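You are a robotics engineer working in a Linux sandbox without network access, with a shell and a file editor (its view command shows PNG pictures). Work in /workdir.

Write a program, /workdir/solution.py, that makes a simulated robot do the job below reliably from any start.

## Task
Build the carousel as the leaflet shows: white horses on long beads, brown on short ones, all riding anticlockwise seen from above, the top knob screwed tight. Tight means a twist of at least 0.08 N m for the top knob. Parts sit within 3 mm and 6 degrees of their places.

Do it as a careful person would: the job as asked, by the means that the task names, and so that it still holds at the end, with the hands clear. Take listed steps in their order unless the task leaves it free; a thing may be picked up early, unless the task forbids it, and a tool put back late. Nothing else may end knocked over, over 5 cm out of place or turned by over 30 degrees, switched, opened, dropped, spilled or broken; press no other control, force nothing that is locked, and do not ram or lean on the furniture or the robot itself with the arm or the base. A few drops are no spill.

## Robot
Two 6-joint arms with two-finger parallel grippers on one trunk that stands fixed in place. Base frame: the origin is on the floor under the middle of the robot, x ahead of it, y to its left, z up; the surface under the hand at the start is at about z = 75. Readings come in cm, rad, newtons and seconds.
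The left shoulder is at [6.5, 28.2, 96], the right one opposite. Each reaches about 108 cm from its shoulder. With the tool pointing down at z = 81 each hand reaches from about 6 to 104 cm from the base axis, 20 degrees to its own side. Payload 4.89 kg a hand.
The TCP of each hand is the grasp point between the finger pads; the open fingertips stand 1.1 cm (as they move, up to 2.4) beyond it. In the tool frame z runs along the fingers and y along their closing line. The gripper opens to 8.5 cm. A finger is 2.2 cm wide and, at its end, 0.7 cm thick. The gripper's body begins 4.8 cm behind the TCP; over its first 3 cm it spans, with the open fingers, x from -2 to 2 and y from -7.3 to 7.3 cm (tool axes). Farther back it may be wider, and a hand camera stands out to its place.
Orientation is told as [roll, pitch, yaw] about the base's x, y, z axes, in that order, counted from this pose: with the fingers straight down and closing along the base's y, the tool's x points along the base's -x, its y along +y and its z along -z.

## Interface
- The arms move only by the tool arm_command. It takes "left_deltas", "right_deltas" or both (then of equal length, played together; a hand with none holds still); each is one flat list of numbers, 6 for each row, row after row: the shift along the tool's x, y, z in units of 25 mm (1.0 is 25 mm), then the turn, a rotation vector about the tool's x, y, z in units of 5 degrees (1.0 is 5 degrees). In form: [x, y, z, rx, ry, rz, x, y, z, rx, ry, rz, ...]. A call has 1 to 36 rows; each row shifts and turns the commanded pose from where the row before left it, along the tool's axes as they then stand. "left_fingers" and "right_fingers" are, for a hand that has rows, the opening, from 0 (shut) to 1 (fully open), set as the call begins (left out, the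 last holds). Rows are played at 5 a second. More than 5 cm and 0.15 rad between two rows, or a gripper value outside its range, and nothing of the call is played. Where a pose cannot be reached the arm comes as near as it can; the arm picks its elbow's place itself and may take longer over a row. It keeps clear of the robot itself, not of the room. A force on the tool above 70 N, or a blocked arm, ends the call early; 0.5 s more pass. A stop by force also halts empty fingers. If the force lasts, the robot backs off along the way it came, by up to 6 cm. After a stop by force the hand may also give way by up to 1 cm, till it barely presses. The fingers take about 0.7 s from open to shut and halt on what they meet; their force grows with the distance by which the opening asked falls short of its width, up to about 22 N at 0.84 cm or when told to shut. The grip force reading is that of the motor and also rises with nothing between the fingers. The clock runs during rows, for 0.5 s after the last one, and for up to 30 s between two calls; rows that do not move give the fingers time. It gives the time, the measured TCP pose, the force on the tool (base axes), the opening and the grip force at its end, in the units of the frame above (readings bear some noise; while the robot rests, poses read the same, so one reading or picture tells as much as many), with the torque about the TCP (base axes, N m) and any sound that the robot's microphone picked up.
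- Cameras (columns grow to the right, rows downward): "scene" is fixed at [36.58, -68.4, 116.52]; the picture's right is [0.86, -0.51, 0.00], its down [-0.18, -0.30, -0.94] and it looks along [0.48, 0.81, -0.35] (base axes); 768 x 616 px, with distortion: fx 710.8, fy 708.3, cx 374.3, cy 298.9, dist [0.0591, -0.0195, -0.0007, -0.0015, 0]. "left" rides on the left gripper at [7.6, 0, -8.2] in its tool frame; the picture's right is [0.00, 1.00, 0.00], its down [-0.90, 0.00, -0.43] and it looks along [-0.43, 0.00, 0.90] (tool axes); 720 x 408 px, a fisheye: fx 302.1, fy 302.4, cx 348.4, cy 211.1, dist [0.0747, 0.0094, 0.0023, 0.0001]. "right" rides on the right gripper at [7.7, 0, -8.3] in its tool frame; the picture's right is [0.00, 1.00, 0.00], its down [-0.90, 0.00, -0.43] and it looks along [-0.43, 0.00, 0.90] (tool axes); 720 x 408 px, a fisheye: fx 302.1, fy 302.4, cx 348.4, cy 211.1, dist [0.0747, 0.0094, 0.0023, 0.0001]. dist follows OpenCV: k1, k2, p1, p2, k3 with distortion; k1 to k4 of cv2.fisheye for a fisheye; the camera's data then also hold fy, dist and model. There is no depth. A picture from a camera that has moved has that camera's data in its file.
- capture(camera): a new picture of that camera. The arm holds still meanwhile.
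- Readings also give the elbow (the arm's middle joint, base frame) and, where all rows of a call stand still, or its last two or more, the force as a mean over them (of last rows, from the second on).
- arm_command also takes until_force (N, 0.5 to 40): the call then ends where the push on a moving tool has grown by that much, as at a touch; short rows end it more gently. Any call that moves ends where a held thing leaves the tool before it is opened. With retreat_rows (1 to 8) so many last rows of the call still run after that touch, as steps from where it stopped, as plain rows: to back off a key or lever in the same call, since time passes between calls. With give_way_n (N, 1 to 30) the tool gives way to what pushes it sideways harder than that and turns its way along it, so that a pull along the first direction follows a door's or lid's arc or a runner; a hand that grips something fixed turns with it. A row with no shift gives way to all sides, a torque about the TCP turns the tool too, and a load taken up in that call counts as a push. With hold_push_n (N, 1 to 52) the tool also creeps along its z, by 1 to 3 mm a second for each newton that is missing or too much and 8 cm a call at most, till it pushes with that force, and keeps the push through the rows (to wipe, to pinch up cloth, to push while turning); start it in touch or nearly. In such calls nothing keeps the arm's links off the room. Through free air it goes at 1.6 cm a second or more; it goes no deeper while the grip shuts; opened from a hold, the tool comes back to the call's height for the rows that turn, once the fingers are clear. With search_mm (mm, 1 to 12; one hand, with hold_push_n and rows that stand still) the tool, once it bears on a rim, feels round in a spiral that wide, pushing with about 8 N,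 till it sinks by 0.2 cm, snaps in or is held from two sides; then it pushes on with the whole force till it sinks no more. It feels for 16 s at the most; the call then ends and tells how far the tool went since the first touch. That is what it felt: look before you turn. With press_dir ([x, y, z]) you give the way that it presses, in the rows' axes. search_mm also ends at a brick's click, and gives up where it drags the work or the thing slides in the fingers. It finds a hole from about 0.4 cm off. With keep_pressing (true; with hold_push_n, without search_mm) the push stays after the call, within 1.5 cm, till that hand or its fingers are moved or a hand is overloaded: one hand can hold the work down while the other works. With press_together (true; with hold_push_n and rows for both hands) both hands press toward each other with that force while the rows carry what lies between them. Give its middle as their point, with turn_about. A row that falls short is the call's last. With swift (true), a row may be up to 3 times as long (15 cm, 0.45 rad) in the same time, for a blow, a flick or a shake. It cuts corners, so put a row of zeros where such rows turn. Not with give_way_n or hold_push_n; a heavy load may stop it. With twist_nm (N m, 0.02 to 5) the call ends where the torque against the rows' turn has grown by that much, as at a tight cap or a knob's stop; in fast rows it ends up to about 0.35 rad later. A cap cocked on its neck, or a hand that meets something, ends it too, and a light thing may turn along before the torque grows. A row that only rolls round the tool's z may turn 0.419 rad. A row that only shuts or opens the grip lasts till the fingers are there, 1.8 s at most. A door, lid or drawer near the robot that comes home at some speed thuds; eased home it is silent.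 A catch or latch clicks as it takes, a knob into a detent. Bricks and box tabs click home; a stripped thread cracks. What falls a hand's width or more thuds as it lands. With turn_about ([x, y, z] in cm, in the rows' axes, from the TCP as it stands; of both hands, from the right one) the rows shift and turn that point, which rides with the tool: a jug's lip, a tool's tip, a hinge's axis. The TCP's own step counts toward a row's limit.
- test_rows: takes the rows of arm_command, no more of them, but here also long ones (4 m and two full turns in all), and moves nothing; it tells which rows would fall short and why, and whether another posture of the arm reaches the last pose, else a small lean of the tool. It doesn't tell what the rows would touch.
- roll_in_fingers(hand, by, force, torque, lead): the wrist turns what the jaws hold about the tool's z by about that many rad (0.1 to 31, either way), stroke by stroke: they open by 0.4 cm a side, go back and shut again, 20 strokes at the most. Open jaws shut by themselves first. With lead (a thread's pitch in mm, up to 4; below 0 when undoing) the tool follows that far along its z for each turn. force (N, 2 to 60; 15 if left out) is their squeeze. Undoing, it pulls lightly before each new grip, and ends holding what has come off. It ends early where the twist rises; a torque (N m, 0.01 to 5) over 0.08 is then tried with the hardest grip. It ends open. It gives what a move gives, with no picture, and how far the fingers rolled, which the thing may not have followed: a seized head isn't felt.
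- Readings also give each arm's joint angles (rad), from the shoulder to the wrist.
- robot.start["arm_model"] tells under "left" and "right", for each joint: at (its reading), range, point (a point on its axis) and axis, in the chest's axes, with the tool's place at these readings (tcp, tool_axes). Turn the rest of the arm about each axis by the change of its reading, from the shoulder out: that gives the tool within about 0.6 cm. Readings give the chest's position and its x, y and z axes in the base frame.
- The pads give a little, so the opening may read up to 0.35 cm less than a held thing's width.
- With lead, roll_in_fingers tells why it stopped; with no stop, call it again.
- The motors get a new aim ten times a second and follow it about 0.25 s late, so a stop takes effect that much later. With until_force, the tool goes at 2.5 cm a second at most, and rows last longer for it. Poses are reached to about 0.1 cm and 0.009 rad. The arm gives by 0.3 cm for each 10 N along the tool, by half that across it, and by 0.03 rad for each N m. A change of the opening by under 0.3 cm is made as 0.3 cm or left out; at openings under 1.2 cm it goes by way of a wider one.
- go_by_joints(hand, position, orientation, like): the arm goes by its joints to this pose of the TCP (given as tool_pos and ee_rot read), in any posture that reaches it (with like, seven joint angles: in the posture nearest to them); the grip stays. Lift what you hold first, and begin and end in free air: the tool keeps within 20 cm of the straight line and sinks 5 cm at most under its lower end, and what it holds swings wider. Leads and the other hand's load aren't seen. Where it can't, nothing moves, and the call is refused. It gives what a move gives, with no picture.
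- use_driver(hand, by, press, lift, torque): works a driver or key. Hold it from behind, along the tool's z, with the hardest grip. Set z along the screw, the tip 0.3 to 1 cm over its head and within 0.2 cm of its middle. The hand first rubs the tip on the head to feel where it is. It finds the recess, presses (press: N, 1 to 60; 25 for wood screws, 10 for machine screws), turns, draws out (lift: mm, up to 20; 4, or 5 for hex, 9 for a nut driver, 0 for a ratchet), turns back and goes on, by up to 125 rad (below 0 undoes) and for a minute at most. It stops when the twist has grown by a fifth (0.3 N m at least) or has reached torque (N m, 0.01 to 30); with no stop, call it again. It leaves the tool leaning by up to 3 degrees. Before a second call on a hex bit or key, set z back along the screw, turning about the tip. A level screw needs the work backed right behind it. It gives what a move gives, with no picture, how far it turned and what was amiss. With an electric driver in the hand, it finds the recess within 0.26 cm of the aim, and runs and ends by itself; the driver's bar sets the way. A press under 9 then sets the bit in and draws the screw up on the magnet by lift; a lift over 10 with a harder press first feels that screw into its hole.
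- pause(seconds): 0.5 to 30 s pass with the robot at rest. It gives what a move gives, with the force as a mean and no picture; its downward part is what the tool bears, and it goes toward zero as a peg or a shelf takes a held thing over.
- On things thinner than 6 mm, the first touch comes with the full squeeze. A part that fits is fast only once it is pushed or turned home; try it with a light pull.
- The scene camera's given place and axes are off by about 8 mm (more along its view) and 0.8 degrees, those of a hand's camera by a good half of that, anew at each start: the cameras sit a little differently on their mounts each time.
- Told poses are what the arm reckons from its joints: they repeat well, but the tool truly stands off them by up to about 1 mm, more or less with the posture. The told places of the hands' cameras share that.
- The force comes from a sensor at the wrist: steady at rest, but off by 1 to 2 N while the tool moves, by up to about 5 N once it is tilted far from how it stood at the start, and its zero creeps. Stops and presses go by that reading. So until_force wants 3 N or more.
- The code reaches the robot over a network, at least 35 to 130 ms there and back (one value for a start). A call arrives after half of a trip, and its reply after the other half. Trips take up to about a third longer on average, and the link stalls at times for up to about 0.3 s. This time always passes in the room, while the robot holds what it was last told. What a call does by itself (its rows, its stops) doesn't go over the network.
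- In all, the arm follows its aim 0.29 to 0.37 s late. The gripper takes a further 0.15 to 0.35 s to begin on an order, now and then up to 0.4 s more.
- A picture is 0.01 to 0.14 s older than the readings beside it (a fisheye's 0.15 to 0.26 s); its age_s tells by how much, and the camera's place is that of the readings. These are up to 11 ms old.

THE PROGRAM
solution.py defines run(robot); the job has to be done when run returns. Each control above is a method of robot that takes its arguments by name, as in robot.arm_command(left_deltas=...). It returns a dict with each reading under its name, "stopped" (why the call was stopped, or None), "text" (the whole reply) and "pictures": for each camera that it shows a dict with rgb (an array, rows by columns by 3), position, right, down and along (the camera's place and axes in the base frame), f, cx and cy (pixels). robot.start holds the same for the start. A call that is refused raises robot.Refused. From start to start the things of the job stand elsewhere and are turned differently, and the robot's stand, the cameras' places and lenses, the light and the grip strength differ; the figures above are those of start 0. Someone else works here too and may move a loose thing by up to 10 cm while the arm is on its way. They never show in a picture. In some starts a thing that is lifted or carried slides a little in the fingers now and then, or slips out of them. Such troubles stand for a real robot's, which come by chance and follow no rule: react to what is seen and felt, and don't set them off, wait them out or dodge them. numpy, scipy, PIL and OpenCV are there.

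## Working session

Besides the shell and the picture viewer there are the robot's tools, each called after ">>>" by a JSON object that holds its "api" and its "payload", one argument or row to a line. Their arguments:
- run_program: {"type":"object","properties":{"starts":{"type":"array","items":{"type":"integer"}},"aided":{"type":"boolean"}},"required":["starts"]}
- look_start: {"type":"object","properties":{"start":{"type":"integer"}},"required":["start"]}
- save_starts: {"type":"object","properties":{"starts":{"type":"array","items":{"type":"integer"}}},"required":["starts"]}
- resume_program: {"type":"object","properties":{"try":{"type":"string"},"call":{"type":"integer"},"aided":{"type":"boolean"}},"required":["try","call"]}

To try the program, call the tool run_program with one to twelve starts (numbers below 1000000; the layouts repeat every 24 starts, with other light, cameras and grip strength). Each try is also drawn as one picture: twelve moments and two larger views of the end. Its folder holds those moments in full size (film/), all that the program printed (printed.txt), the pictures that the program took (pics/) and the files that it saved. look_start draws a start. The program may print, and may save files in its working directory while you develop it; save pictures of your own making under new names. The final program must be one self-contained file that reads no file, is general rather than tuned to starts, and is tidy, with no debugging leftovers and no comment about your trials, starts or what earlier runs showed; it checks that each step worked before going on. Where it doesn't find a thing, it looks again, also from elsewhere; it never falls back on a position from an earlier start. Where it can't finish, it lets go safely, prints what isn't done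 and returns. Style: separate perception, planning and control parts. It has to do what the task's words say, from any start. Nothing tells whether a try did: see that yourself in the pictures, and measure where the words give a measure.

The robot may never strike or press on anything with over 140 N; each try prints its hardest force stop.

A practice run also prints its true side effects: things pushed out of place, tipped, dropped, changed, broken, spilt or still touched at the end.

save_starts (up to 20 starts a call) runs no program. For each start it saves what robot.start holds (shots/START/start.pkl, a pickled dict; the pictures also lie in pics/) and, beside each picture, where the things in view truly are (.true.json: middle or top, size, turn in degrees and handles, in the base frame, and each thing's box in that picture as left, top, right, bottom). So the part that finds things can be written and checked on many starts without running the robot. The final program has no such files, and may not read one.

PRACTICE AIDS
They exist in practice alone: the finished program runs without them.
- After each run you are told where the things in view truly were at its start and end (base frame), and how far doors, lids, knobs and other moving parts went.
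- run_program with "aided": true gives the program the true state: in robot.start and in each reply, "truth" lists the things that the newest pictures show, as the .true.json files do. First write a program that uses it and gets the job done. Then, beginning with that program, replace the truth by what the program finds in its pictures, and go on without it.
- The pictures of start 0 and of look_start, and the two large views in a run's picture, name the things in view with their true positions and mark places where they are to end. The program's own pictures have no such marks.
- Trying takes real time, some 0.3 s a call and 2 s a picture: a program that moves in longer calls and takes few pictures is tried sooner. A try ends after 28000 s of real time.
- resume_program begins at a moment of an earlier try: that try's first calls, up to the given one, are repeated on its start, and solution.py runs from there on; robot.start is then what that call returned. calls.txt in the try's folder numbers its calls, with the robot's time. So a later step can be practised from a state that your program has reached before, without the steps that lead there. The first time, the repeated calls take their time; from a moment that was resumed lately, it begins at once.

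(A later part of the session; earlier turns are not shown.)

```bash
cd /workdir; cat src/50_planning.py src/55_steps.py
```

```text
# =============================================================================
# PLANNING: clearance, grasps and routes
# =============================================================================

PAD_GAP, AMPLE, LIFT = 0.22, 1.5, 2.6
AZIMUTHS = np.radians(np.arange(-180, 180, 12))
TILTS = np.radians([-45, -38, -30, -15, 0, 15, 30, 38, 45, 50, 55, 60])


def load_balls(kind, in_hand):
    """Balls, in the tool's frame, that fill a held part."""
    step = 0.8 if kind.high[0] < 4 else 1.3
    spans = [np.linspace(low + 0.3, high - 0.3, 2 + int((high - low - 0.6) / step)) for low, high in zip(kind.low, kind.high)]
    grid = np.stack(np.meshgrid(*spans), -1).reshape(-1, 3)
    depth = kind.distance(grid)
    shell = grid[(depth < 0.1) & (depth > -step)]
    return np.c_[apply(in_hand, shell), np.full(len(shell), 0.45)]


def clearances(world, side, tools, balls, skip=()):
    """Room between the arm and the ground and each thing, (poses, things + 1); negative if out of reach."""
    joints, slack = joints_for(side, tools)
    things = [t for t in world.things if t not in skip]
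    room = np.full((len(tools), len(things) + 1), AMPLE)
    room[slack <= 0] = -9.0
    able = np.nonzero(slack > 0)[0]
    if not len(able):
        return room
    points, radii = [apply(tools[able], balls[:, :3])], [balls[:, 3]]
    for (start, end, radius), count in zip(arm_chain(side, joints[able])[1], (2, 10, 6, 5)):
        points.append(np.linspace(start, end, count, axis=1))
        radii.append(np.full(count, radius + 0.8))
    points, radii = np.concatenate(points, 1), np.concatenate(radii)
    beside, above = world.off_board(points), points[..., 2] - BOARD_TOP
    to_board = np.where((beside > 0) & (above > 0), np.hypot(beside, above), np.maximum(beside, above))
    room[able, 0] = (np.minimum(to_board, points[..., 2] - TABLE_TOP) - radii).min(1)
    reach = radii[:, None] + AMPLE
    poses, corners = np.array([t.pose for t in things]), np.array([(t.kind.low, t.kind.high) for t in things])
    middles, halves = apply(poses, corners).mean(1), (np.abs(poses[:, :3, :3]) * np.diff(corners, axis=1) / 2).sum(2)
    overlap = ((points.min(0) - reach < (middles + halves)[:, None]) & (points.max(0) + reach > (middles - halves)[:, None])).all(2)
    for index in np.nonzero(overlap.any(1))[0]:
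        near = np.nonzero(overlap[index])[0]
        rows, cols = np.nonzero((np.abs(points[:, near] - middles[index]) < halves[index] + reach[near]).all(2))
        if len(rows):
            np.minimum.at(room[:, index + 1], able[rows], things[index].distance(points[rows, near[cols]]) - radii[near[cols]])
    return room


def crowding(world, side, tools, balls, skip=(), sweep=np.zeros((1, 3))):
    """Cost of tool poses, each swept through some offsets: infinite if one touches a thing or is out of reach."""
    swept = shifted(tools[:, None], sweep)
    joints, slack = joints_for(side, swept)
    slack, live = slack.min(1), np.nonzero(slack.min(1) > 0)[0]
    strain = (0.6 * (joints[:, 0, 4] - np.pi / 2) ** 2 + 2 * np.maximum(0, 0.8 - joints[..., 2].min(1))
              + 0.05 * np.maximum(0, -SIDES[side] * tools[:, 1, 3] - 8))
    room = clearances(world, side, swept[live, 0], balls, skip)
    live, room = live[room.min(1) > 0], room[room.min(1) > 0]
    if len(live) and swept.shape[1] > 1:
        rest = clearances(world, side, swept[live, 1:].reshape(-1, 4, 4), balls, skip)
        room = np.minimum(room, rest.reshape(len(live), swept.shape[1] - 1, -1).min(1))
    cost = np.full(len(tools), np.inf)
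    tight = np.where(room > 0, np.exp(-np.abs(room) / 0.35) - np.exp(-AMPLE / 0.35), np.inf)
    cost[live] = np.maximum(tight, 0).sum(1) + np.exp(-slack[live] / 0.04) + strain[live]
    return cost


def way_out(world, side, tool, opening):
    """For open fingers round a part: the cheapest straight way in and out, as cost and offset."""
    along = axis(tool, 2)
    ways = 4.5 * unit(np.array([UP - along, -along, UP, 0.25 * UP - unit(along * (1, 1, 0))]))
    sweep = ways[:, None] * np.linspace(0, 1, 6)[:, None]
    costs = crowding(world, side, np.array([tool] * len(ways)), gripper_balls(opening), sweep=sweep) + 0.05 * np.arange(len(ways))
    return costs.min(), ways[costs.argmin()]


@dataclass
class Grasp:
    side: str
    pinch: Pinch
    tool: np.ndarray
    opening: float
    cost: float
    way: np.ndarray = None


def overhang(tools, width):
    """For tool poses in a part's frame, how far the pads stand out below its foot; negative if they end above it."""
    return -apply(tools, [(x, 0, fingertip(width)) for x in (-PAD_HALF, PAD_HALF)])[..., 2].min(-1)


def pinch_poses(world, thing, pinch):
    """Tool poses that take this pinch, with the pads clear of the ground now and, if they can be, once the part stands."""
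    rotation, centre = thing.pose[:3, :3], apply(thing.pose, [pinch.centre])[0]
    if pinch.closing is None and thing.upright:
        lines = [about(UP, azimuth)[:, 1] for azimuth in AZIMUTHS]
    else:
        line = unit(np.cross(UP, rotation[:, 2])) if pinch.closing is None else rotation @ pinch.closing
        lines = [line, -line] if abs(line[2]) < 0.4 else []
    tools = []
    tip = fingertip(pinch.width)
    for line, tilt in itertools.product(lines, TILTS):
        level = tool_rotation(bearing(line) + np.pi / 2, tilt)
        aim = swing_between(level[:, 1], line * np.sign(line @ level[:, 1])) @ level
        corners = centre + np.array([(x, 0, pinch.depth) for x in (-PAD_HALF, PAD_HALF)]) @ aim.T
        shift = np.zeros(3)
        if not thing.upright and aim[:, 2] @ rotation[:, 2] < -0.5:
            shift += rotation[:, 2] * np.clip(0.1 + pinch.floor - apply(inverse(thing.pose), corners)[:, 2].min(), 0.0, 0.15)
        floor = world.ground(centre[None])[0] if not thing.upright else thing.pose[2, 3] + pinch.floor
        sag = abs(line[2]) * (pinch.width / 2 + 1.5)
        shift += UP * max(0.0, floor + PAD_GAP + sag - (corners + shift)[:, 2].min())
        tools.append(frame(centre + shift - (tip - pinch.depth) * aim[:, 2], aim))
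    return np.array(tools).reshape(-1, 4, 4)


def find_grasps(world, thing, wanted):
    """The grasps with room for the open fingers, among those that wanted(tools in the part's frame, pinch) allows."""
    grasps = []
    for pinch in thing.kind.pinches:
        tools = pinch_poses(world, thing, pinch)
        tools = tools[wanted(inverse(thing.pose) @ tools, pinch)]
        makes = [(1.5, 0.0, 0.0), (0.8, 0.0, 1.0)] + [(1.0, 0.22, 1.8)] * (not thing.upright)
        for side, (spare, higher, penalty) in itertools.product(SIDES, makes):
            poses, opening = shifted(tools, higher * UP), pinch.width + spare
            costs = crowding(world, side, poses, gripper_balls(opening)) + penalty + pinch.cost
            grasps += [Grasp(side, pinch, tool, opening, cost) for tool, cost in zip(poses, costs) if cost < np.inf]
    return grasps


def close_on(thing, tips):
    """For pads whose ends are at these poses: the tool centred on the part, the width held, and the grip's flaws."""
    local = apply(inverse(tips) @ thing.pose, thing.kind.skin).astype(np.float32)
    between = (np.abs(local[..., 0]) < PAD_HALF) & (local[..., 2] < 0) & (local[..., 2] > -3.6)
    contacts = []
    for sign in (1, -1):
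        outward = np.where(between, sign * local[..., 1], -9.0)
        touching = between & (outward > outward.max(1, keepdims=True) - 0.08)
        contacts.append((local * touching[..., None]).sum(1) / np.maximum(1, touching.sum(1))[:, None])
    contacts = np.array(contacts)
    span, centre = contacts[0] - contacts[1], contacts.mean(0)
    widths = np.clip(span[:, 1] + 0.05, 0.5, 8.0)
    hold = np.minimum(PAD_HALF - np.abs(contacts[..., 0]), -contacts[..., 2]).min(0)
    flaws = 6 * np.maximum(0, 0.55 - hold) + 12 * (span[:, 0] ** 2 + span[:, 2] ** 2) / widths ** 2 + 5 * np.maximum(0, widths - 5.4)
    tools = tips @ frame(centre * (0, 1, 0) - fingertip(widths)[:, None] * UP)
    return tools, widths, apply(inverse(thing.pose) @ tips, centre[:, None])[:, 0], flaws


def search_grasps(world, thing, side):
    """Grasps of any make for a part in an awkward place, found by trial and refinement."""
    def tips_of(trials):
        lean = about(UP, trials[:, 0]) @ about((1, 0, 0), trials[:, 2])
        return frame(thing.middle + trials[:, 3:], lean @ tool_rotation(0.0, trials[:, 1]))

    scale = np.array([1.0, 0.6, 0.25, *[0.45 * thing.kind.radius] * 3])
    trials = RANDOM.normal(size=(30000, 6)) * scale * (9, 1, 1, 1, 1, 1)
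    for blur in (0.25, 0.18, 0.12, 0.08, 0.05, 0.03, 0.0):
        tips = tips_of(trials)
        slack = joints_for(side, shifted(tips @ frame(-2 * UP), np.array([[0 * UP], [(LIFT + 1) * UP]])))[1].min(0)
        kept = np.nonzero((slack > 0.02) & (tips[:, 2, 3] > world.ground(origin(tips)) + 0.3))[0][:3000]
        tools, widths, centres, flaws = close_on(thing, tips[kept])
        costs, openings = np.full(len(kept), np.inf), np.round(2 * widths + 2.4) / 2
        for opening in np.unique(openings[flaws < 3]):
            rows = np.nonzero((openings == opening) & (flaws < 3))[0][:640]
            room = clearances(world, side, tools[rows], gripper_balls(min(opening, FULL_OPENING))).min(1)
            costs[rows] = flaws[rows] + np.interp(room, (-9, 0.12, 0.5), (200, 2, 0)) + np.exp(-slack[kept[rows]] / 0.04)
        elite = np.argsort(costs)[:min(40, np.isfinite(costs).sum())]
        best = trials[kept[elite]]
        trials = np.concatenate([best] + [best + blur * scale * RANDOM.normal(size=best.shape) for _ in range(15)])
    grasps = [Grasp(side, Pinch(tuple(centres[i]), widths[i]), tools[i], openings[i], 1 + flaws[i]) for i in elite if flaws[i] < 2.2]
    for grasp in grasps:
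        grasp.cost += crowding(world, side, grasp.tool[None], gripper_balls(grasp.opening))[0]
    return [grasp for grasp in grasps if grasp.cost < np.inf]


def price_grasp(world, thing, grasp):
    """Finds a grasp's way in, and adds to its cost what that way and the lift take."""
    if grasp.way is None:
        static = crowding(world, grasp.side, grasp.tool[None], gripper_balls(grasp.opening))[0]
        cost, grasp.way = way_out(world, grasp.side, grasp.tool, grasp.opening)
        lift = crowding(world, grasp.side, grasp.tool[None], gripper_balls(grasp.pinch.width), [thing],
                        np.linspace(0, LIFT + 1, 4)[:, None] * UP)[0]
        grasp.cost += max(cost, lift) - static
    return grasp.cost


@dataclass
class Drop:
    """Where a held part goes: the tool's pose there, the height it comes down from, the way out."""
    tool: np.ndarray
    part: np.ndarray
    rise: float
    opening: float
    way: np.ndarray
    cost: float


def find_drops(world, side, thing, in_hand, width, seats, rise, prices=0.0):
    """The best few ways to lower a held part from rise above onto one of the seats, and to let go of it."""
    fall = np.clip(overhang(inverse(in_hand), width) + 0.18, 0.0, None if thing.kind.round else 0.2)
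    tools = shifted(seats @ inverse(in_hand), fall * UP)
    column = np.linspace(0, rise, 2 + int(rise / 1.2))[:, None] * UP
    costs = prices + crowding(world, side, tools, gripper_balls(width), [thing], column)
    drops, before = [], thing.pose
    for index in np.argsort(costs)[:8]:
        thing.pose = seats[index]
        for spare, penalty in ((1.4, 0.0), (0.7, 1.0)) if costs[index] < np.inf and len(drops) < 3 else ():
            cost, way = way_out(world, side, tools[index], width + spare)
            if cost < np.inf:
                drops.append(Drop(tools[index], seats[index], rise, width + spare, way, costs[index] + cost + penalty))
                break
    thing.pose = before
    return drops


def raised(side, tool, height, back):
    """The tool lifted to a height and drawn toward its shoulder, or None if the arm can't."""
    inward = unit((SHOULDER * (1, SIDES[side], 1) - origin(tool)) * (1, 1, 0))
    goal = shifted(tool, UP * max(0.0, height - tool[2, 3]) + back * inward)
    return goal if joints_for(side, goal)[1] > 0 else None


def refined(start, poses, step=1.0):
    return np.concatenate([straight(a, b, step, 0.05) for a, b in zip([start, *poses], poses)])


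def find_route(world, side, start, goal, balls, skip=()):
    """Poses from start to goal: direct if there is room, else up, across and down with a halt at the corners."""
    ends = clearances(world, side, np.array([start, goal]), balls, skip)

    def is_free(first, poses, margin):
        fine = refined(first, poses)
        gaps = np.linalg.norm(origin(fine)[:, None] - np.array([origin(start), origin(goal)]), axis=2)
        needed = np.minimum(margin, (np.minimum(ends, margin) - 0.15 + 0.03 * gaps[..., None]).min(1))
        return (clearances(world, side, fine, balls, skip) > np.maximum(needed, -1.0)).all()

    for margin in (1.2, 0.3):
        for height, back in [(0, 0)] + [(h, b) for b in (0, 8, 16, 26) for h in (88, 93, 98, 104, 111)]:
            legs = []
            for end in (start, goal):
                tops = [raised(side, end, height, b) for b in (0, back)]
                ways = [straight(end, top, 2.5) for top in tops if top is not None]
                legs.append(next((way for way in ways if is_free(end, way, margin)), None))
            if legs[0] is None or legs[1] is None:
                continue
            across = swinging(side, legs[0][-1], legs[1][-1])
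            if is_free(legs[0][-1], across, margin):
                up, down = (np.concatenate([leg, leg[-1:]]) if np.abs(leg[-1] - end).max() > 1e-6 else leg[:0]
                            for leg, end in zip(legs, (start, goal)))
                return np.concatenate([up, across, down[:-1][::-1], [goal]])
    return None
# =============================================================================
# PLANNING: which part to take, how, and where to bring it
# =============================================================================

HOVER, AWKWARD = 0.6, 2.5
WORK_BEARINGS = np.radians([135, 155, 180, 205, 225])
ASIDE, PARKED = ((58, 34, 108), 170, 0), ((53, 39, 108), -28, 28)
SURVEY = [((68, 22, 106), 170, 0), ((76, 24, 101), 80, 0), ((74, 28, 101), -22, 25), ((88, 24, 100), -25, 40), ((82, 7, 101), -38, 40)]


@dataclass
class Plan:
    thing: Thing
    pose: np.ndarray        # of the part, with the end up that is to be on top
    grasp: Grasp
    turn: float = 0.0       # of the deck, to be made first

    @property
    def cost(self):
        return self.grasp.cost + (1.5 + 0.8 * abs(self.turn) if self.turn else 0.0)


def tilt_in(part_frame_tools):
    return np.degrees(np.arctan2(part_frame_tools[..., 2, 0], -part_frame_tools[..., 2, 2]))


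def fit_for_mating(kind):
    """A filter for the grasps from which a part can be put on directly."""
    low, high = MATINGS[kind].tilts

    def wanted(tools, pinch):
        from_outside = kind.round or (pinch.closing[0] == 1) & (tools[:, 1, 2] > 0)
        return (tilt_in(tools) > low) & (tilt_in(tools) < high) & from_outside & (overhang(tools, pinch.width) < 0)
    return wanted


def fit_for_standing(tools, pinch):
    return (tilt_in(tools) > -47) & (tilt_in(tools) < 62)


def ways_to_take(world, thing, wanted=None, shunned=()):
    """Pairs of a part's pose and a grasp; a lying part that is the same either way up has two poses."""
    flips = [0.0, np.pi] if thing.kind.reversible and not thing.upright else [0.0]
    ways = []
    for pose in turned(thing.pose, thing.middle, about(UP, flips)):
        posed = Thing(thing.kind, pose)
        grasps = find_grasps(world, posed, wanted) if wanted else [g for side in SIDES for g in search_grasps(world, posed, side)]
        ways += [(pose, grasp) for grasp in grasps if not any(np.abs(grasp.tool - tool).max() < 0.3 for tool in shunned)]
    return ways


def seats_for(world, kind, socket):
    """All poses that a part may have when it is home, and how far above them it has to come in."""
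    spins = frame(rotation=about(UP, AZIMUTHS if kind.round else np.zeros(1)))
    return world.seat(kind, socket) @ spins, MATINGS[kind].entry - MATINGS[kind].seat + HOVER


def spare_places(world, thing):
    """Poses on free parts of the board where a part can be stood, the height to come in at, and their prices."""
    spots = apply(world.board, np.stack(np.meshgrid(np.arange(-20.0, 8), np.arange(-36.0, 37), [0.0]), -1).reshape(-1, 3))
    room = np.min([other.distance(spots + lift * UP) for other in world.things if other is not thing for lift in (0.4, 2.5)], 0)
    costs = (0.5 * np.maximum(0, 7.5 - room) + 0.03 * np.abs(spots[:, 1] - thing.middle[1])
             + 0.04 * np.maximum(0, np.abs(spots[:, 1]) - 18) + 0.03 * np.abs(spots[:, 0] - 72))
    costs[(room < thing.kind.high[0] + 0.8) | (np.linalg.norm(spots - world.centre, axis=1) < 9.5 + thing.kind.high[0])] = np.inf
    stances, seats, prices = frame(rotation=about(UP, AZIMUTHS[::2])), [], []
    if not thing.upright:
        foot = thing.middle * (1, 1, 0) + UP * world.ground(thing.middle[None])[0]
        stances = np.concatenate([stances, stances @ shifted(world.settled(thing), -foot)])
    for _ in range(8):
        index = costs.argmin()
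        seats += list(shifted(stances, spots[index]))
        prices += [costs[index]] * len(stances)
        costs[np.linalg.norm(spots - spots[index], axis=1) < 6] = np.inf
    seats, prices = np.array(seats), np.array(prices)
    later = np.where(seats[:, 2, 2] > 0.9, 0.0 if thing.kind.round else cost_to_retake(world, thing, seats), np.inf)
    return seats, 2.0, prices + np.minimum(7.0, later)


def cost_to_retake(world, thing, poses):
    """For a horse set down in these poses, the cost of the grasp that takes it on to its pole."""
    pinch, standing = thing.kind.pinches[0], Thing(thing.kind, frame(UP * BOARD_TOP))
    holds = inverse(standing.pose) @ pinch_poses(world, standing, pinch)
    hold = holds[fit_for_mating(thing.kind)(holds, pinch) & (np.round(tilt_in(holds)) == 50)][0]
    sweep = (poses[:, None, :3, :3] @ np.outer(np.linspace(0, 4.5, 3), unit(UP - axis(hold, 2)))[..., None])[..., 0]
    return np.min([crowding(world, side, poses @ hold, gripper_balls(pinch.width + 2), [thing], sweep) for side in SIDES], 0)


def joint_travel(side, a, b):
    return np.abs(joints_for(side, a)[0] - joints_for(side, b)[0]).max(-1)


def best_drop(side, tool, drops):
    """Of some drops the cheapest for an arm that comes from this pose, and its cost."""
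    costs = [drop.cost + 0.15 * joint_travel(side, tool, drop.tool) for drop in drops]
    return drops[np.argmin(costs)], min(costs)


def best_plan(world, plans, destination):
    """The plan that makes taking a part and setting it on one of destination()'s seats cheapest, and its cost."""
    best, best_cost, least_drop, drops = None, np.inf, np.inf, {}
    for bound, plan in sorted(((plan.cost, plan) for plan in plans), key=lambda entry: entry[0]):
        if bound + min(least_drop, 2.0) > best_cost - 0.2:
            break
        grasp, in_hand = plan.grasp, inverse(plan.grasp.tool) @ plan.pose
        hold = np.round(in_hand[:3, 2:] if plan.thing.kind.round else in_hand[:3], 1)
        key = (plan.turn, grasp.side, id(grasp.pinch), *np.round(2 * hold[:, -1]), *hold[:, :-1].ravel())
        if key not in drops:
            with world.turned_by(plan.turn):
                drops[key] = find_drops(world, grasp.side, plan.thing, in_hand, grasp.pinch.width, *destination())
        if drops[key]:
            drop_cost = best_drop(grasp.side, grasp.tool, drops[key])[1]
            least_drop = min(least_drop, drop_cost)
            if bound + drop_cost < best_cost and price_grasp(world, plan.thing, grasp) < np.inf and plan.cost + drop_cost < best_cost:
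                best, best_cost = plan, plan.cost + drop_cost
    return best, best_cost


def turn_to_front(world, socket, heading=np.pi):
    return wrap(heading - bearing(axis(world.socket(socket), 0)))


def plan_round(world):
    """The sockets in the order in which an anticlockwise turn brings them to the front, and about that turn's angle."""
    turns = [turn_to_front(world, socket, np.pi + 0.12) for socket in range(len(SOCKETS))]
    first = np.argmin(np.abs(turns))
    return [(first - step) % len(SOCKETS) for step in range(len(SOCKETS))], turns[first] + np.radians(232)


def plan_mating(world, kind, socket, shunned=()):
    """A plan that takes a part of this kind straight to its seat, after a turn of the deck if need be; or None."""
    turns = [0.0]
    if socket is not None and any(world.stacks):
        turns = [0.0] * int(abs(turn_to_front(world, socket)) < 1.2) + list(turn_to_front(world, socket, WORK_BEARINGS))
    plans = [Plan(thing, pose, grasp, turn) for thing in world.of(kind)
             for pose, grasp in ways_to_take(world, thing, fit_for_mating(kind), shunned) for turn in turns]
    return best_plan(world, plans, lambda: seats_for(world, kind, socket))[0]


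def plan_staging(world, thing, shunned=()):
    """A plan that sets a part down on a free place, from where it is easy to take; or None."""
    places, options = spare_places(world, thing), []
    for wanted in (fit_for_standing, None):
        plans = [Plan(thing, pose, grasp) for pose, grasp in ways_to_take(world, thing, wanted, shunned)]
        options.append(best_plan(world, plans, lambda: places))
        if options[-1][0] and options[-1][0].cost < AWKWARD:
            break
    return min(options, key=lambda option: option[1])[0]


def ease_of_taking(world, thing):
    """The cost of a part's cheapest plain grasp."""
    cost = np.inf
    for grasp in sorted((grasp for _, grasp in ways_to_take(world, thing, fit_for_standing)), key=lambda grasp: grasp.cost):
        if grasp.cost < cost - 0.2:
            cost = min(cost, price_grasp(world, thing, grasp))
    return cost


def plan_clearing(world, shunned=()):
    """A plan that moves a part which is where the deck will turn, or which the carousel will cut off; or None."""
    outline = Thing(OUTLINE, world.base.pose, loose=False)
    for thing in [t for t in world.things if t.loose and t.kind not in (POLE, DECK, CANOPY)]:
        under = outline.distance(apply(thing.pose, thing.kind.skin)).min() < 0.3
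        if under or thing.middle[0] > world.centre[0] and np.linalg.norm(thing.middle - world.centre) < 24:
            world.things.append(outline)
            later = np.inf if under else ease_of_taking(world, thing)
            world.things.remove(outline)
            plan = plan_staging(world, thing, shunned) if later > AWKWARD else None
            if plan and plan.cost < later - 0.5:
                return plan
    return None


def neighbours(world, things):
    """The small loose parts that stand round these things, nearest first."""
    gaps = {other: min(thing.distance(other.middle[None])[0] for thing in things) for other in world.things
            if other.loose and other not in things and other.kind not in (POLE, DECK, CANOPY)}
    return sorted((other for other in gaps if gaps[other] < 14), key=gaps.get)


@dataclass
class Drag:
    """A turn of the deck by the top of one of its poles."""
    socket: int
    grasp: Grasp
    angle: float
    follow: float           # the share of the turn that the hand, and with it the pole, makes too


def drag_poses(world, socket, tool, angles, follow):
    twisted = turned(tool, origin(world.socket(socket)), about(UP, (follow - 1) * angles))
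    return turned(twisted, world.centre, about(UP, angles))


def plan_drag(world, angle):
    """A drag that gives the deck as much of a turn as one grasp can, or None."""
    pinch = POLE.pinches[-1]
    opening = pinch.width + 1.5
    for share in (1.0, 0.5, 0.34, 0.2):
        steps, options = angle * share * np.linspace(0, 1, 7), []
        for (socket, stack), side, follow in itertools.product(enumerate(world.stacks), SIDES, (1.0, 0.5, 0.0)):
            if not stack or len(stack) == 3 and follow < 1:
                continue
            tools = pinch_poses(world, stack[0], pinch)
            tools = tools[np.isin(np.round(tilt_in(inverse(stack[0].pose) @ tools)), (30, 45))]
            arcs = drag_poses(world, socket, tools[:, None], steps, follow)
            joints, slack = joints_for(side, shifted(arcs[:, :, None], np.array([0 * UP, 4 * UP])))
            arcs = arcs[(slack.min((1, 2)) > 0.04) & (np.abs(np.diff(joints, axis=1)).max((1, 2, 3)) < 1.0)]
            costs = np.zeros(len(arcs))
            for index, step in enumerate(steps):
                with world.turned_by(step):
                    costs = np.maximum(costs, crowding(world, side, arcs[:, index], gripper_balls(opening)))
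            options += [(Drag(socket, Grasp(side, pinch, arc[0], opening, cost + 0.3 * len(stack)), steps[-1], follow), arc[-1])
                        for arc, cost in zip(arcs, costs) if cost < AWKWARD + 1 / share]
        for drag, end in sorted(options, key=lambda option: option[0].grasp.cost):
            cost, drag.grasp.way = way_out(world, drag.grasp.side, drag.grasp.tool, opening)
            with world.turned_by(drag.angle):
                if cost + way_out(world, drag.grasp.side, end, opening)[0] < np.inf:
                    return drag
    return None


def plan_righting(world, socket, shunned=()):
    """A grasp of a pole's top, and a pose near it from which the camera sees how the pole leans; or None."""
    pole = world.stacks[socket][0]
    ways = ways_to_take(world, pole, lambda tools, pinch: (pinch is POLE.pinches[-1]) & (tilt_in(tools) > 40), shunned)
    for grasp in sorted((grasp for _, grasp in ways), key=lambda grasp: grasp.cost):
        places = shifted(grasp.tool, 2.5 * UP - np.outer((7.5, 5.0), unit(axis(grasp.tool, 0) * (1, 1, 0))))
        places = places[clearances(world, grasp.side, places, gripper_balls(grasp.opening)).min(1) > 0.5]
        if len(places) and price_grasp(world, pole, grasp) < np.inf:
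            return grasp, places[0]
    return None


def standoffs(hover, kind):
    """Tool poses back from the hover, from where the camera sees past the held part to its entry."""
    back = -unit(axis(hover, 0) * (1, 1, 0))
    reach = 1.15 * kind.high[1] + 3.6
    return shifted(hover, [back * (reach - less) + rise * UP for less in (0.0, 1.3) for rise in (0.4, 2.0, 4.5, 8.0)])


def holding_upright(tool, in_hand, kind, seat):
    """The tool's pose next to this one that has the held part on the seat."""
    part = tool @ in_hand
    rotation = swing_between(axis(part, 2), axis(seat, 2)) @ part[:3, :3] if kind.round else seat[:3, :3]
    return frame(origin(seat), rotation) @ inverse(in_hand)


def dither(tool, attempt):
    """Level offsets to try round an entry, first along the camera's line of sight."""
    ahead = about(UP, attempt * np.pi / 4) @ unit(axis(tool, 0) * (1, 1, 0))
    across = np.cross(UP, ahead)
    return (0.14 + 0.05 * attempt) * np.array([0 * ahead, ahead, -ahead, across, -across])


def station(side, position, azimuth, tilt):
    """A pose given for the left hand, with angles in degrees, as it is for either hand."""
    return frame(np.multiply(position, (1, SIDES[side], 1)), tool_rotation(SIDES[side] * np.radians(azimuth), np.radians(tilt)))


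def survey_stations(side, vary):
    """Poses from which one hand's camera sees its half of the table; vary moves them about."""
    stations = []
    for position, azimuth, tilt in SURVEY:
        moved = station(side, position + RANDOM.uniform((-5, -4, 0), (0, 4, 3)), azimuth + RANDOM.uniform(-8, 8), tilt)
        stations.append(moved if vary and joints_for(side, moved)[1] > 0.03 else station(side, position, azimuth, tilt))
    return stations


def knob_tool(world, azimuth, height):
    return frame(world.centre * (1, 1, 0) + height * UP, tool_rotation(azimuth + np.pi, np.radians(-30)))


def plan_strokes(world, height):
    """The arm with the widest easy swing round the knob, and the azimuths where a stroke begins and ends."""
    azimuths, options = np.radians(np.arange(80, -81, -5)), []
    for side in SIDES:
        tools = np.array([knob_tool(world, azimuth, height) for azimuth in azimuths])
        easy = joints_for(side, shifted(tools[:, None], np.array([0 * UP, 4 * UP])))[1].min(1) > 0.1
        runs, count = ndimage.label(easy)
        for run in range(1, count + 1):
            span = azimuths[runs == run]
            options.append((len(span), side, span[0], span[-1]))
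    return max(options)[1:]
```

```bash
cd /workdir; cat src/60_control.py src/65_builder.py
```

```text
# =============================================================================
# CONTROL: one arm's moves
# =============================================================================

class Trouble(Exception):
    """A step did not go as planned."""


class Mislaid(Trouble):
    """Things on the table may no longer be where they were seen."""


@dataclass
class Load:
    thing: Thing
    pinch: Pinch
    in_hand: np.ndarray
    width: float


class Hand:
    """Drives one arm, and keeps track of its commanded pose (the aim) and of what it holds."""

    def __init__(self, robot, side):
        self.robot, self.side, self.reading = robot, side, robot.start
        self.aim, self.load, self.mount = self.pose, None, None

    def read(self, name):
        return np.array(self.reading[f"{self.side}_{name}"])

    @property
    def pose(self):
        return frame(self.read("tool_pos"), Rotation.from_euler("xyz", self.read("ee_rot")).as_matrix() @ TOOL_DOWN)

    @property
    def width(self):
        return float(self.read("grip_width"))

    def follow(self, poses, opening=None, **options):
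        """Play the poses as rows; tells why the arm stopped early, or None."""
        poses = np.concatenate([[self.aim], poses])
        steps = inverse(poses[:-1]) @ poses[1:]
        rows = np.c_[origin(steps) / 2.5, np.degrees(rotation_vector(steps[:, :3, :3])) / 5]
        if opening is not None:
            options[f"{self.side}_fingers"] = float(np.clip(opening / FULL_OPENING, 0, 1))
        for first in range(0, len(rows), 36):
            self.reading = self.robot.arm_command(**{f"{self.side}_deltas": rows[first:first + 36].ravel().tolist()}, **options)
            if self.reading["stopped"]:
                break
        short = np.linalg.norm(origin(self.pose) - origin(poses[-1])) > 0.7
        show(self, poses, options)  # DEV
        stopped = self.reading["stopped"] or ("fell short" if short else None)
        drift = 1.0 if stopped or "hold_push_n" in options else min(0.7, 0.15 + 0.05 * np.abs(rows).sum())
        self.aim = between(poses[-1], self.pose, drift)
        if self.load:
            self.feel_load(doubtful=stopped and "until_force" not in options)
        return stopped

    def feel_load(self, doubtful):
        """Keep the held part's pose up to date, and notice when it is gone."""
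        load, self.load = self.load, None
        if doubtful or self.width < load.width - 0.35:
            self.set_opening(0)
            if self.width < 0.35:
                raise Mislaid(f"the {load.thing.kind.name} slipped out of the fingers")
        load.thing.pose, load.width, self.load = self.pose @ load.in_hand, self.width, load

    def move(self, goal, step=2.0, **options):
        return self.follow(straight(self.aim, goal, step), **options)

    def shift(self, offset, step=2.0, **options):
        return self.move(shifted(self.aim, offset), step, **options)

    def trim(self, goal, point=(0, 0, 0), within=0.04):
        """Take out the arm's tracking error at a point that rides with the tool."""
        for _ in range(3):
            error = (apply(goal, [point]) - apply(self.pose, [point]))[0]
            if np.linalg.norm(error * (1, 1, 0.5)) < within:
                break
            self.shift(error)

    def lower(self, goal, force=5):
        """Go down to a pose and a little beyond it, slowly at the end, till something pushes back."""
        near = shifted(goal, UP * min(0.5, self.aim[2, 3] - goal[2, 3]))
        self.follow(np.concatenate([straight(self.aim, near, 0.5), straight(near, shifted(goal, -0.2 * UP), 0.12)]), until_force=force)

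    def set_opening(self, opening):
        self.follow([self.aim], opening)

    def pinch(self, width):
        """Shut the fingers; tells whether they hold something of this width."""
        self.set_opening(0)
        return abs(self.width - width + 0.05) < 0.4 + 0.04 * width

    def release(self, opening):
        self.load = None
        self.set_opening(opening)

    def rest(self):
        self.reading = self.robot.pause(seconds=0.5)

    def look(self):
        self.rest()
        picture = self.robot.capture(camera=self.side)["pictures"][self.side]
        keep(self, picture)  # DEV
        return View(picture, self.pose, self.width, np.eye(4) if self.mount is None else self.mount)
# =============================================================================
# CONTROL: looking over the table, and moving parts about on it
# =============================================================================

class Workshop:
    """Both hands and the world that they work in."""

    def __init__(self, robot):
        self.hands = {side: Hand(robot, side) for side in SIDES}
        self.world, self.shunned, self.doubted = None, [], []

    def missing(self):
        return [kind for kind in LOOSE_KINDS if sum(thing.kind is kind for thing in self.world.things) < kind.count]

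    def tour(self, hand, vary):
        """Pictures from one hand's survey stations; the first tour also finds how its camera sits."""
        views = []
        for pose in survey_stations(hand.side, vary):
            hand.follow(swinging(hand.side, hand.aim, pose), FULL_OPENING)
            views.append(hand.look())
        hand.follow(swinging(hand.side, hand.aim, station(hand.side, *PARKED)))
        if hand.mount is None:
            hand.mount = find_mount(views)
            for view in views:
                view.camera = view.told @ hand.mount
        return views

    def survey(self):
        """Find everything on the table anew, from further places if something doesn't show."""
        for hand in self.hands.values():
            if self.world:
                self.park(hand)
            else:
                hand.follow(swinging(hand.side, hand.aim, station(hand.side, *ASIDE)))
        views = []
        for _ in range(2):
            vary = bool(self.world or views)
            views += [view for hand in self.hands.values() for view in self.tour(hand, vary)]
            self.world = self.world or find_board(views)
            if self.world:
                find_leaflet(self.world, views)
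                if self.world.of(DECK, loose=False):
                    find_deck_again(self.world, views)
                find_parts(self.world, views)
                note_world(self)  # DEV
                if not self.missing():
                    return
        if not self.world:
            raise Trouble("the base is not to be seen")

    def shape_of(self, hand, opening=0.0):
        """The balls that fill a hand and its load, and the things that they aren't to be tested against."""
        balls = gripper_balls(max(opening, hand.width))
        if not hand.load:
            return balls, []
        return np.vstack([balls, load_balls(hand.load.thing.kind, hand.load.in_hand)]), [hand.load.thing]

    def travel(self, hand, goal, opening=None):
        route = find_route(self.world, hand.side, hand.aim, goal, *self.shape_of(hand, opening or 0.0))
        if route is None:
            raise Trouble("the arm has no free way")
        if hand.follow(route, opening):
            raise Mislaid("the arm was stopped on its way")

    def park(self, hand):
        goal = station(hand.side, *PARKED)
        for _ in range(4):
            if np.linalg.norm(origin(hand.aim) - origin(goal)) < 1:
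                return
            try:
                self.travel(hand, goal)
            except Trouble:
                hand.shift(5 * unit(UP - axis(hand.aim, 2)), until_force=12)

    def reach_for(self, grasp, place=None):
        """With the other hand out of the way, bring a hand to a place, or to the start of a grasp's way in."""
        for hand in self.hands.values():
            if hand.side != grasp.side:
                self.park(hand)
        hand = self.hands[grasp.side]
        self.travel(hand, shifted(grasp.tool, grasp.way) if place is None else place, grasp.opening)
        return hand

    def grip(self, hand, tool, grasp):
        """Go in along a grasp's way and shut the fingers; backs out if they meet anything else."""
        outside = shifted(tool, grasp.way)
        hand.move(outside)
        blocked = hand.move(tool, 0.5, until_force=5)
        if not blocked:
            hand.trim(tool, within=0.08)
            if hand.pinch(grasp.pinch.width):
                return
        hand.release(grasp.opening)
        hand.move(outside)
        raise Mislaid("the fingers met something" if blocked else "the fingers didn't close on the part")

    def fetch(self, plan):
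        """Pick up a plan's part, and give the hand that holds it."""
        thing, grasp = plan.thing, plan.grasp
        log("FETCH", thing.kind.name, thing.middle, grasp.side, angles(grasp.tool), f"w {grasp.pinch.width:.1f} open {grasp.opening:.1f} cost {grasp.cost:.1f}", grasp.way)  # DEV
        thing.pose = plan.pose
        self.shunned.append(grasp.tool)
        hand = self.reach_for(grasp)
        view = hand.look()
        pose = examine(self.world, thing, view)
        gone = [t for t in strayed(self.world, view, thing.middle) if all(np.linalg.norm(t.middle - p) > 1 for p in self.doubted)]
        self.doubted += [t.middle for t in gone]
        if pose is None or gone:
            raise Mislaid("a part is no longer where it was seen")
        before, thing.pose = Thing(thing.kind, thing.pose), pose
        if np.linalg.norm(thing.middle - before.middle) > 0.6 or thing.kind.turn_between(pose, before.pose) > 0.2:
            raise Trouble("a part stands differently than it seemed")
        tool = pose @ inverse(before.pose) @ grasp.tool
        if thing.kind.round and thing.upright:
            tool = shifted(grasp.tool, thing.middle - before.middle)
        self.grip(hand, tool, grasp)
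        self.shunned.pop()
        in_hand = inverse(hand.pose) @ pose
        hand.load = Load(thing, grasp.pinch, shifted(in_hand, -apply(in_hand, [grasp.pinch.centre])[0] * (0, 1, 0)), hand.width)
        hand.shift(LIFT * UP, 0.9)
        return hand

    def check_load(self, hand, view):
        """Measure the held part; tells whether it sits about as it was thought to."""
        load = hand.load
        in_hand = measure_held(view, load.thing.kind, load.pinch, load.in_hand)
        if in_hand is None:
            return False
        before, load.in_hand = Thing(load.thing.kind, view.tool @ load.in_hand), in_hand
        load.thing.pose = view.tool @ in_hand
        return (np.linalg.norm(load.thing.middle - before.middle) < 0.5
                and angle_between(axis(load.thing.pose, 2), axis(before.pose, 2)) < 0.12)

    def choose_drop(self, hand, *destination):
        load = hand.load
        drops = find_drops(self.world, hand.side, load.thing, load.in_hand, load.width, *destination)
        if not drops:
            raise Trouble("the part can't be set down as it is held")
        return best_drop(hand.side, hand.aim, drops)[0]

    def let_go(self, hand, drop):
        hand.release(drop.opening)
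        hand.shift(drop.way, 1.2)

    def set_aside(self, hand):
        """Put the held part on a free place."""
        thing = hand.load.thing
        self.check_load(hand, hand.look())
        for _ in range(3):
            drop = self.choose_drop(hand, *spare_places(self.world, thing))
            log("ASIDE", thing.kind.name, origin(drop.part), angles(drop.tool), f"cost {drop.cost:.1f}")  # DEV
            self.travel(hand, shifted(drop.tool, drop.rise * UP))
            if self.check_load(hand, hand.look()):
                break
        tool = holding_upright(drop.tool, hand.load.in_hand, thing.kind, drop.part)
        hand.move(shifted(tool, drop.rise * UP))
        hand.lower(tool, force=4)
        if hand.pose[2, 3] > max(tool[2, 3], drop.tool[2, 3]) + 0.6:
            hand.shift(LIFT * UP)
            raise Mislaid("something is on the free place")
        thing.pose = shifted(thing.pose, UP * (drop.part[2, 3] - thing.pose[2, 3]))
        thing.pose = frame(origin(thing.pose), (tool @ hand.load.in_hand)[:3, :3])
        self.let_go(hand, drop)

    def empty_hands(self):
        """Put down whatever is held: on a free place, or else straight below; tells whether its place is known."""
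        known = True
        for hand in self.hands.values():
            for _ in range(2):
                with contextlib.suppress(Trouble):
                    if hand.load:
                        self.set_aside(hand)
            with contextlib.suppress(Trouble):
                if hand.load:
                    known = False
                    hand.shift(UP * (TABLE_TOP - hand.aim[2, 3]), 0.4, until_force=4)
                    hand.release(hand.width + 1.4)
                    hand.shift(4.5 * UP)
        return known
```

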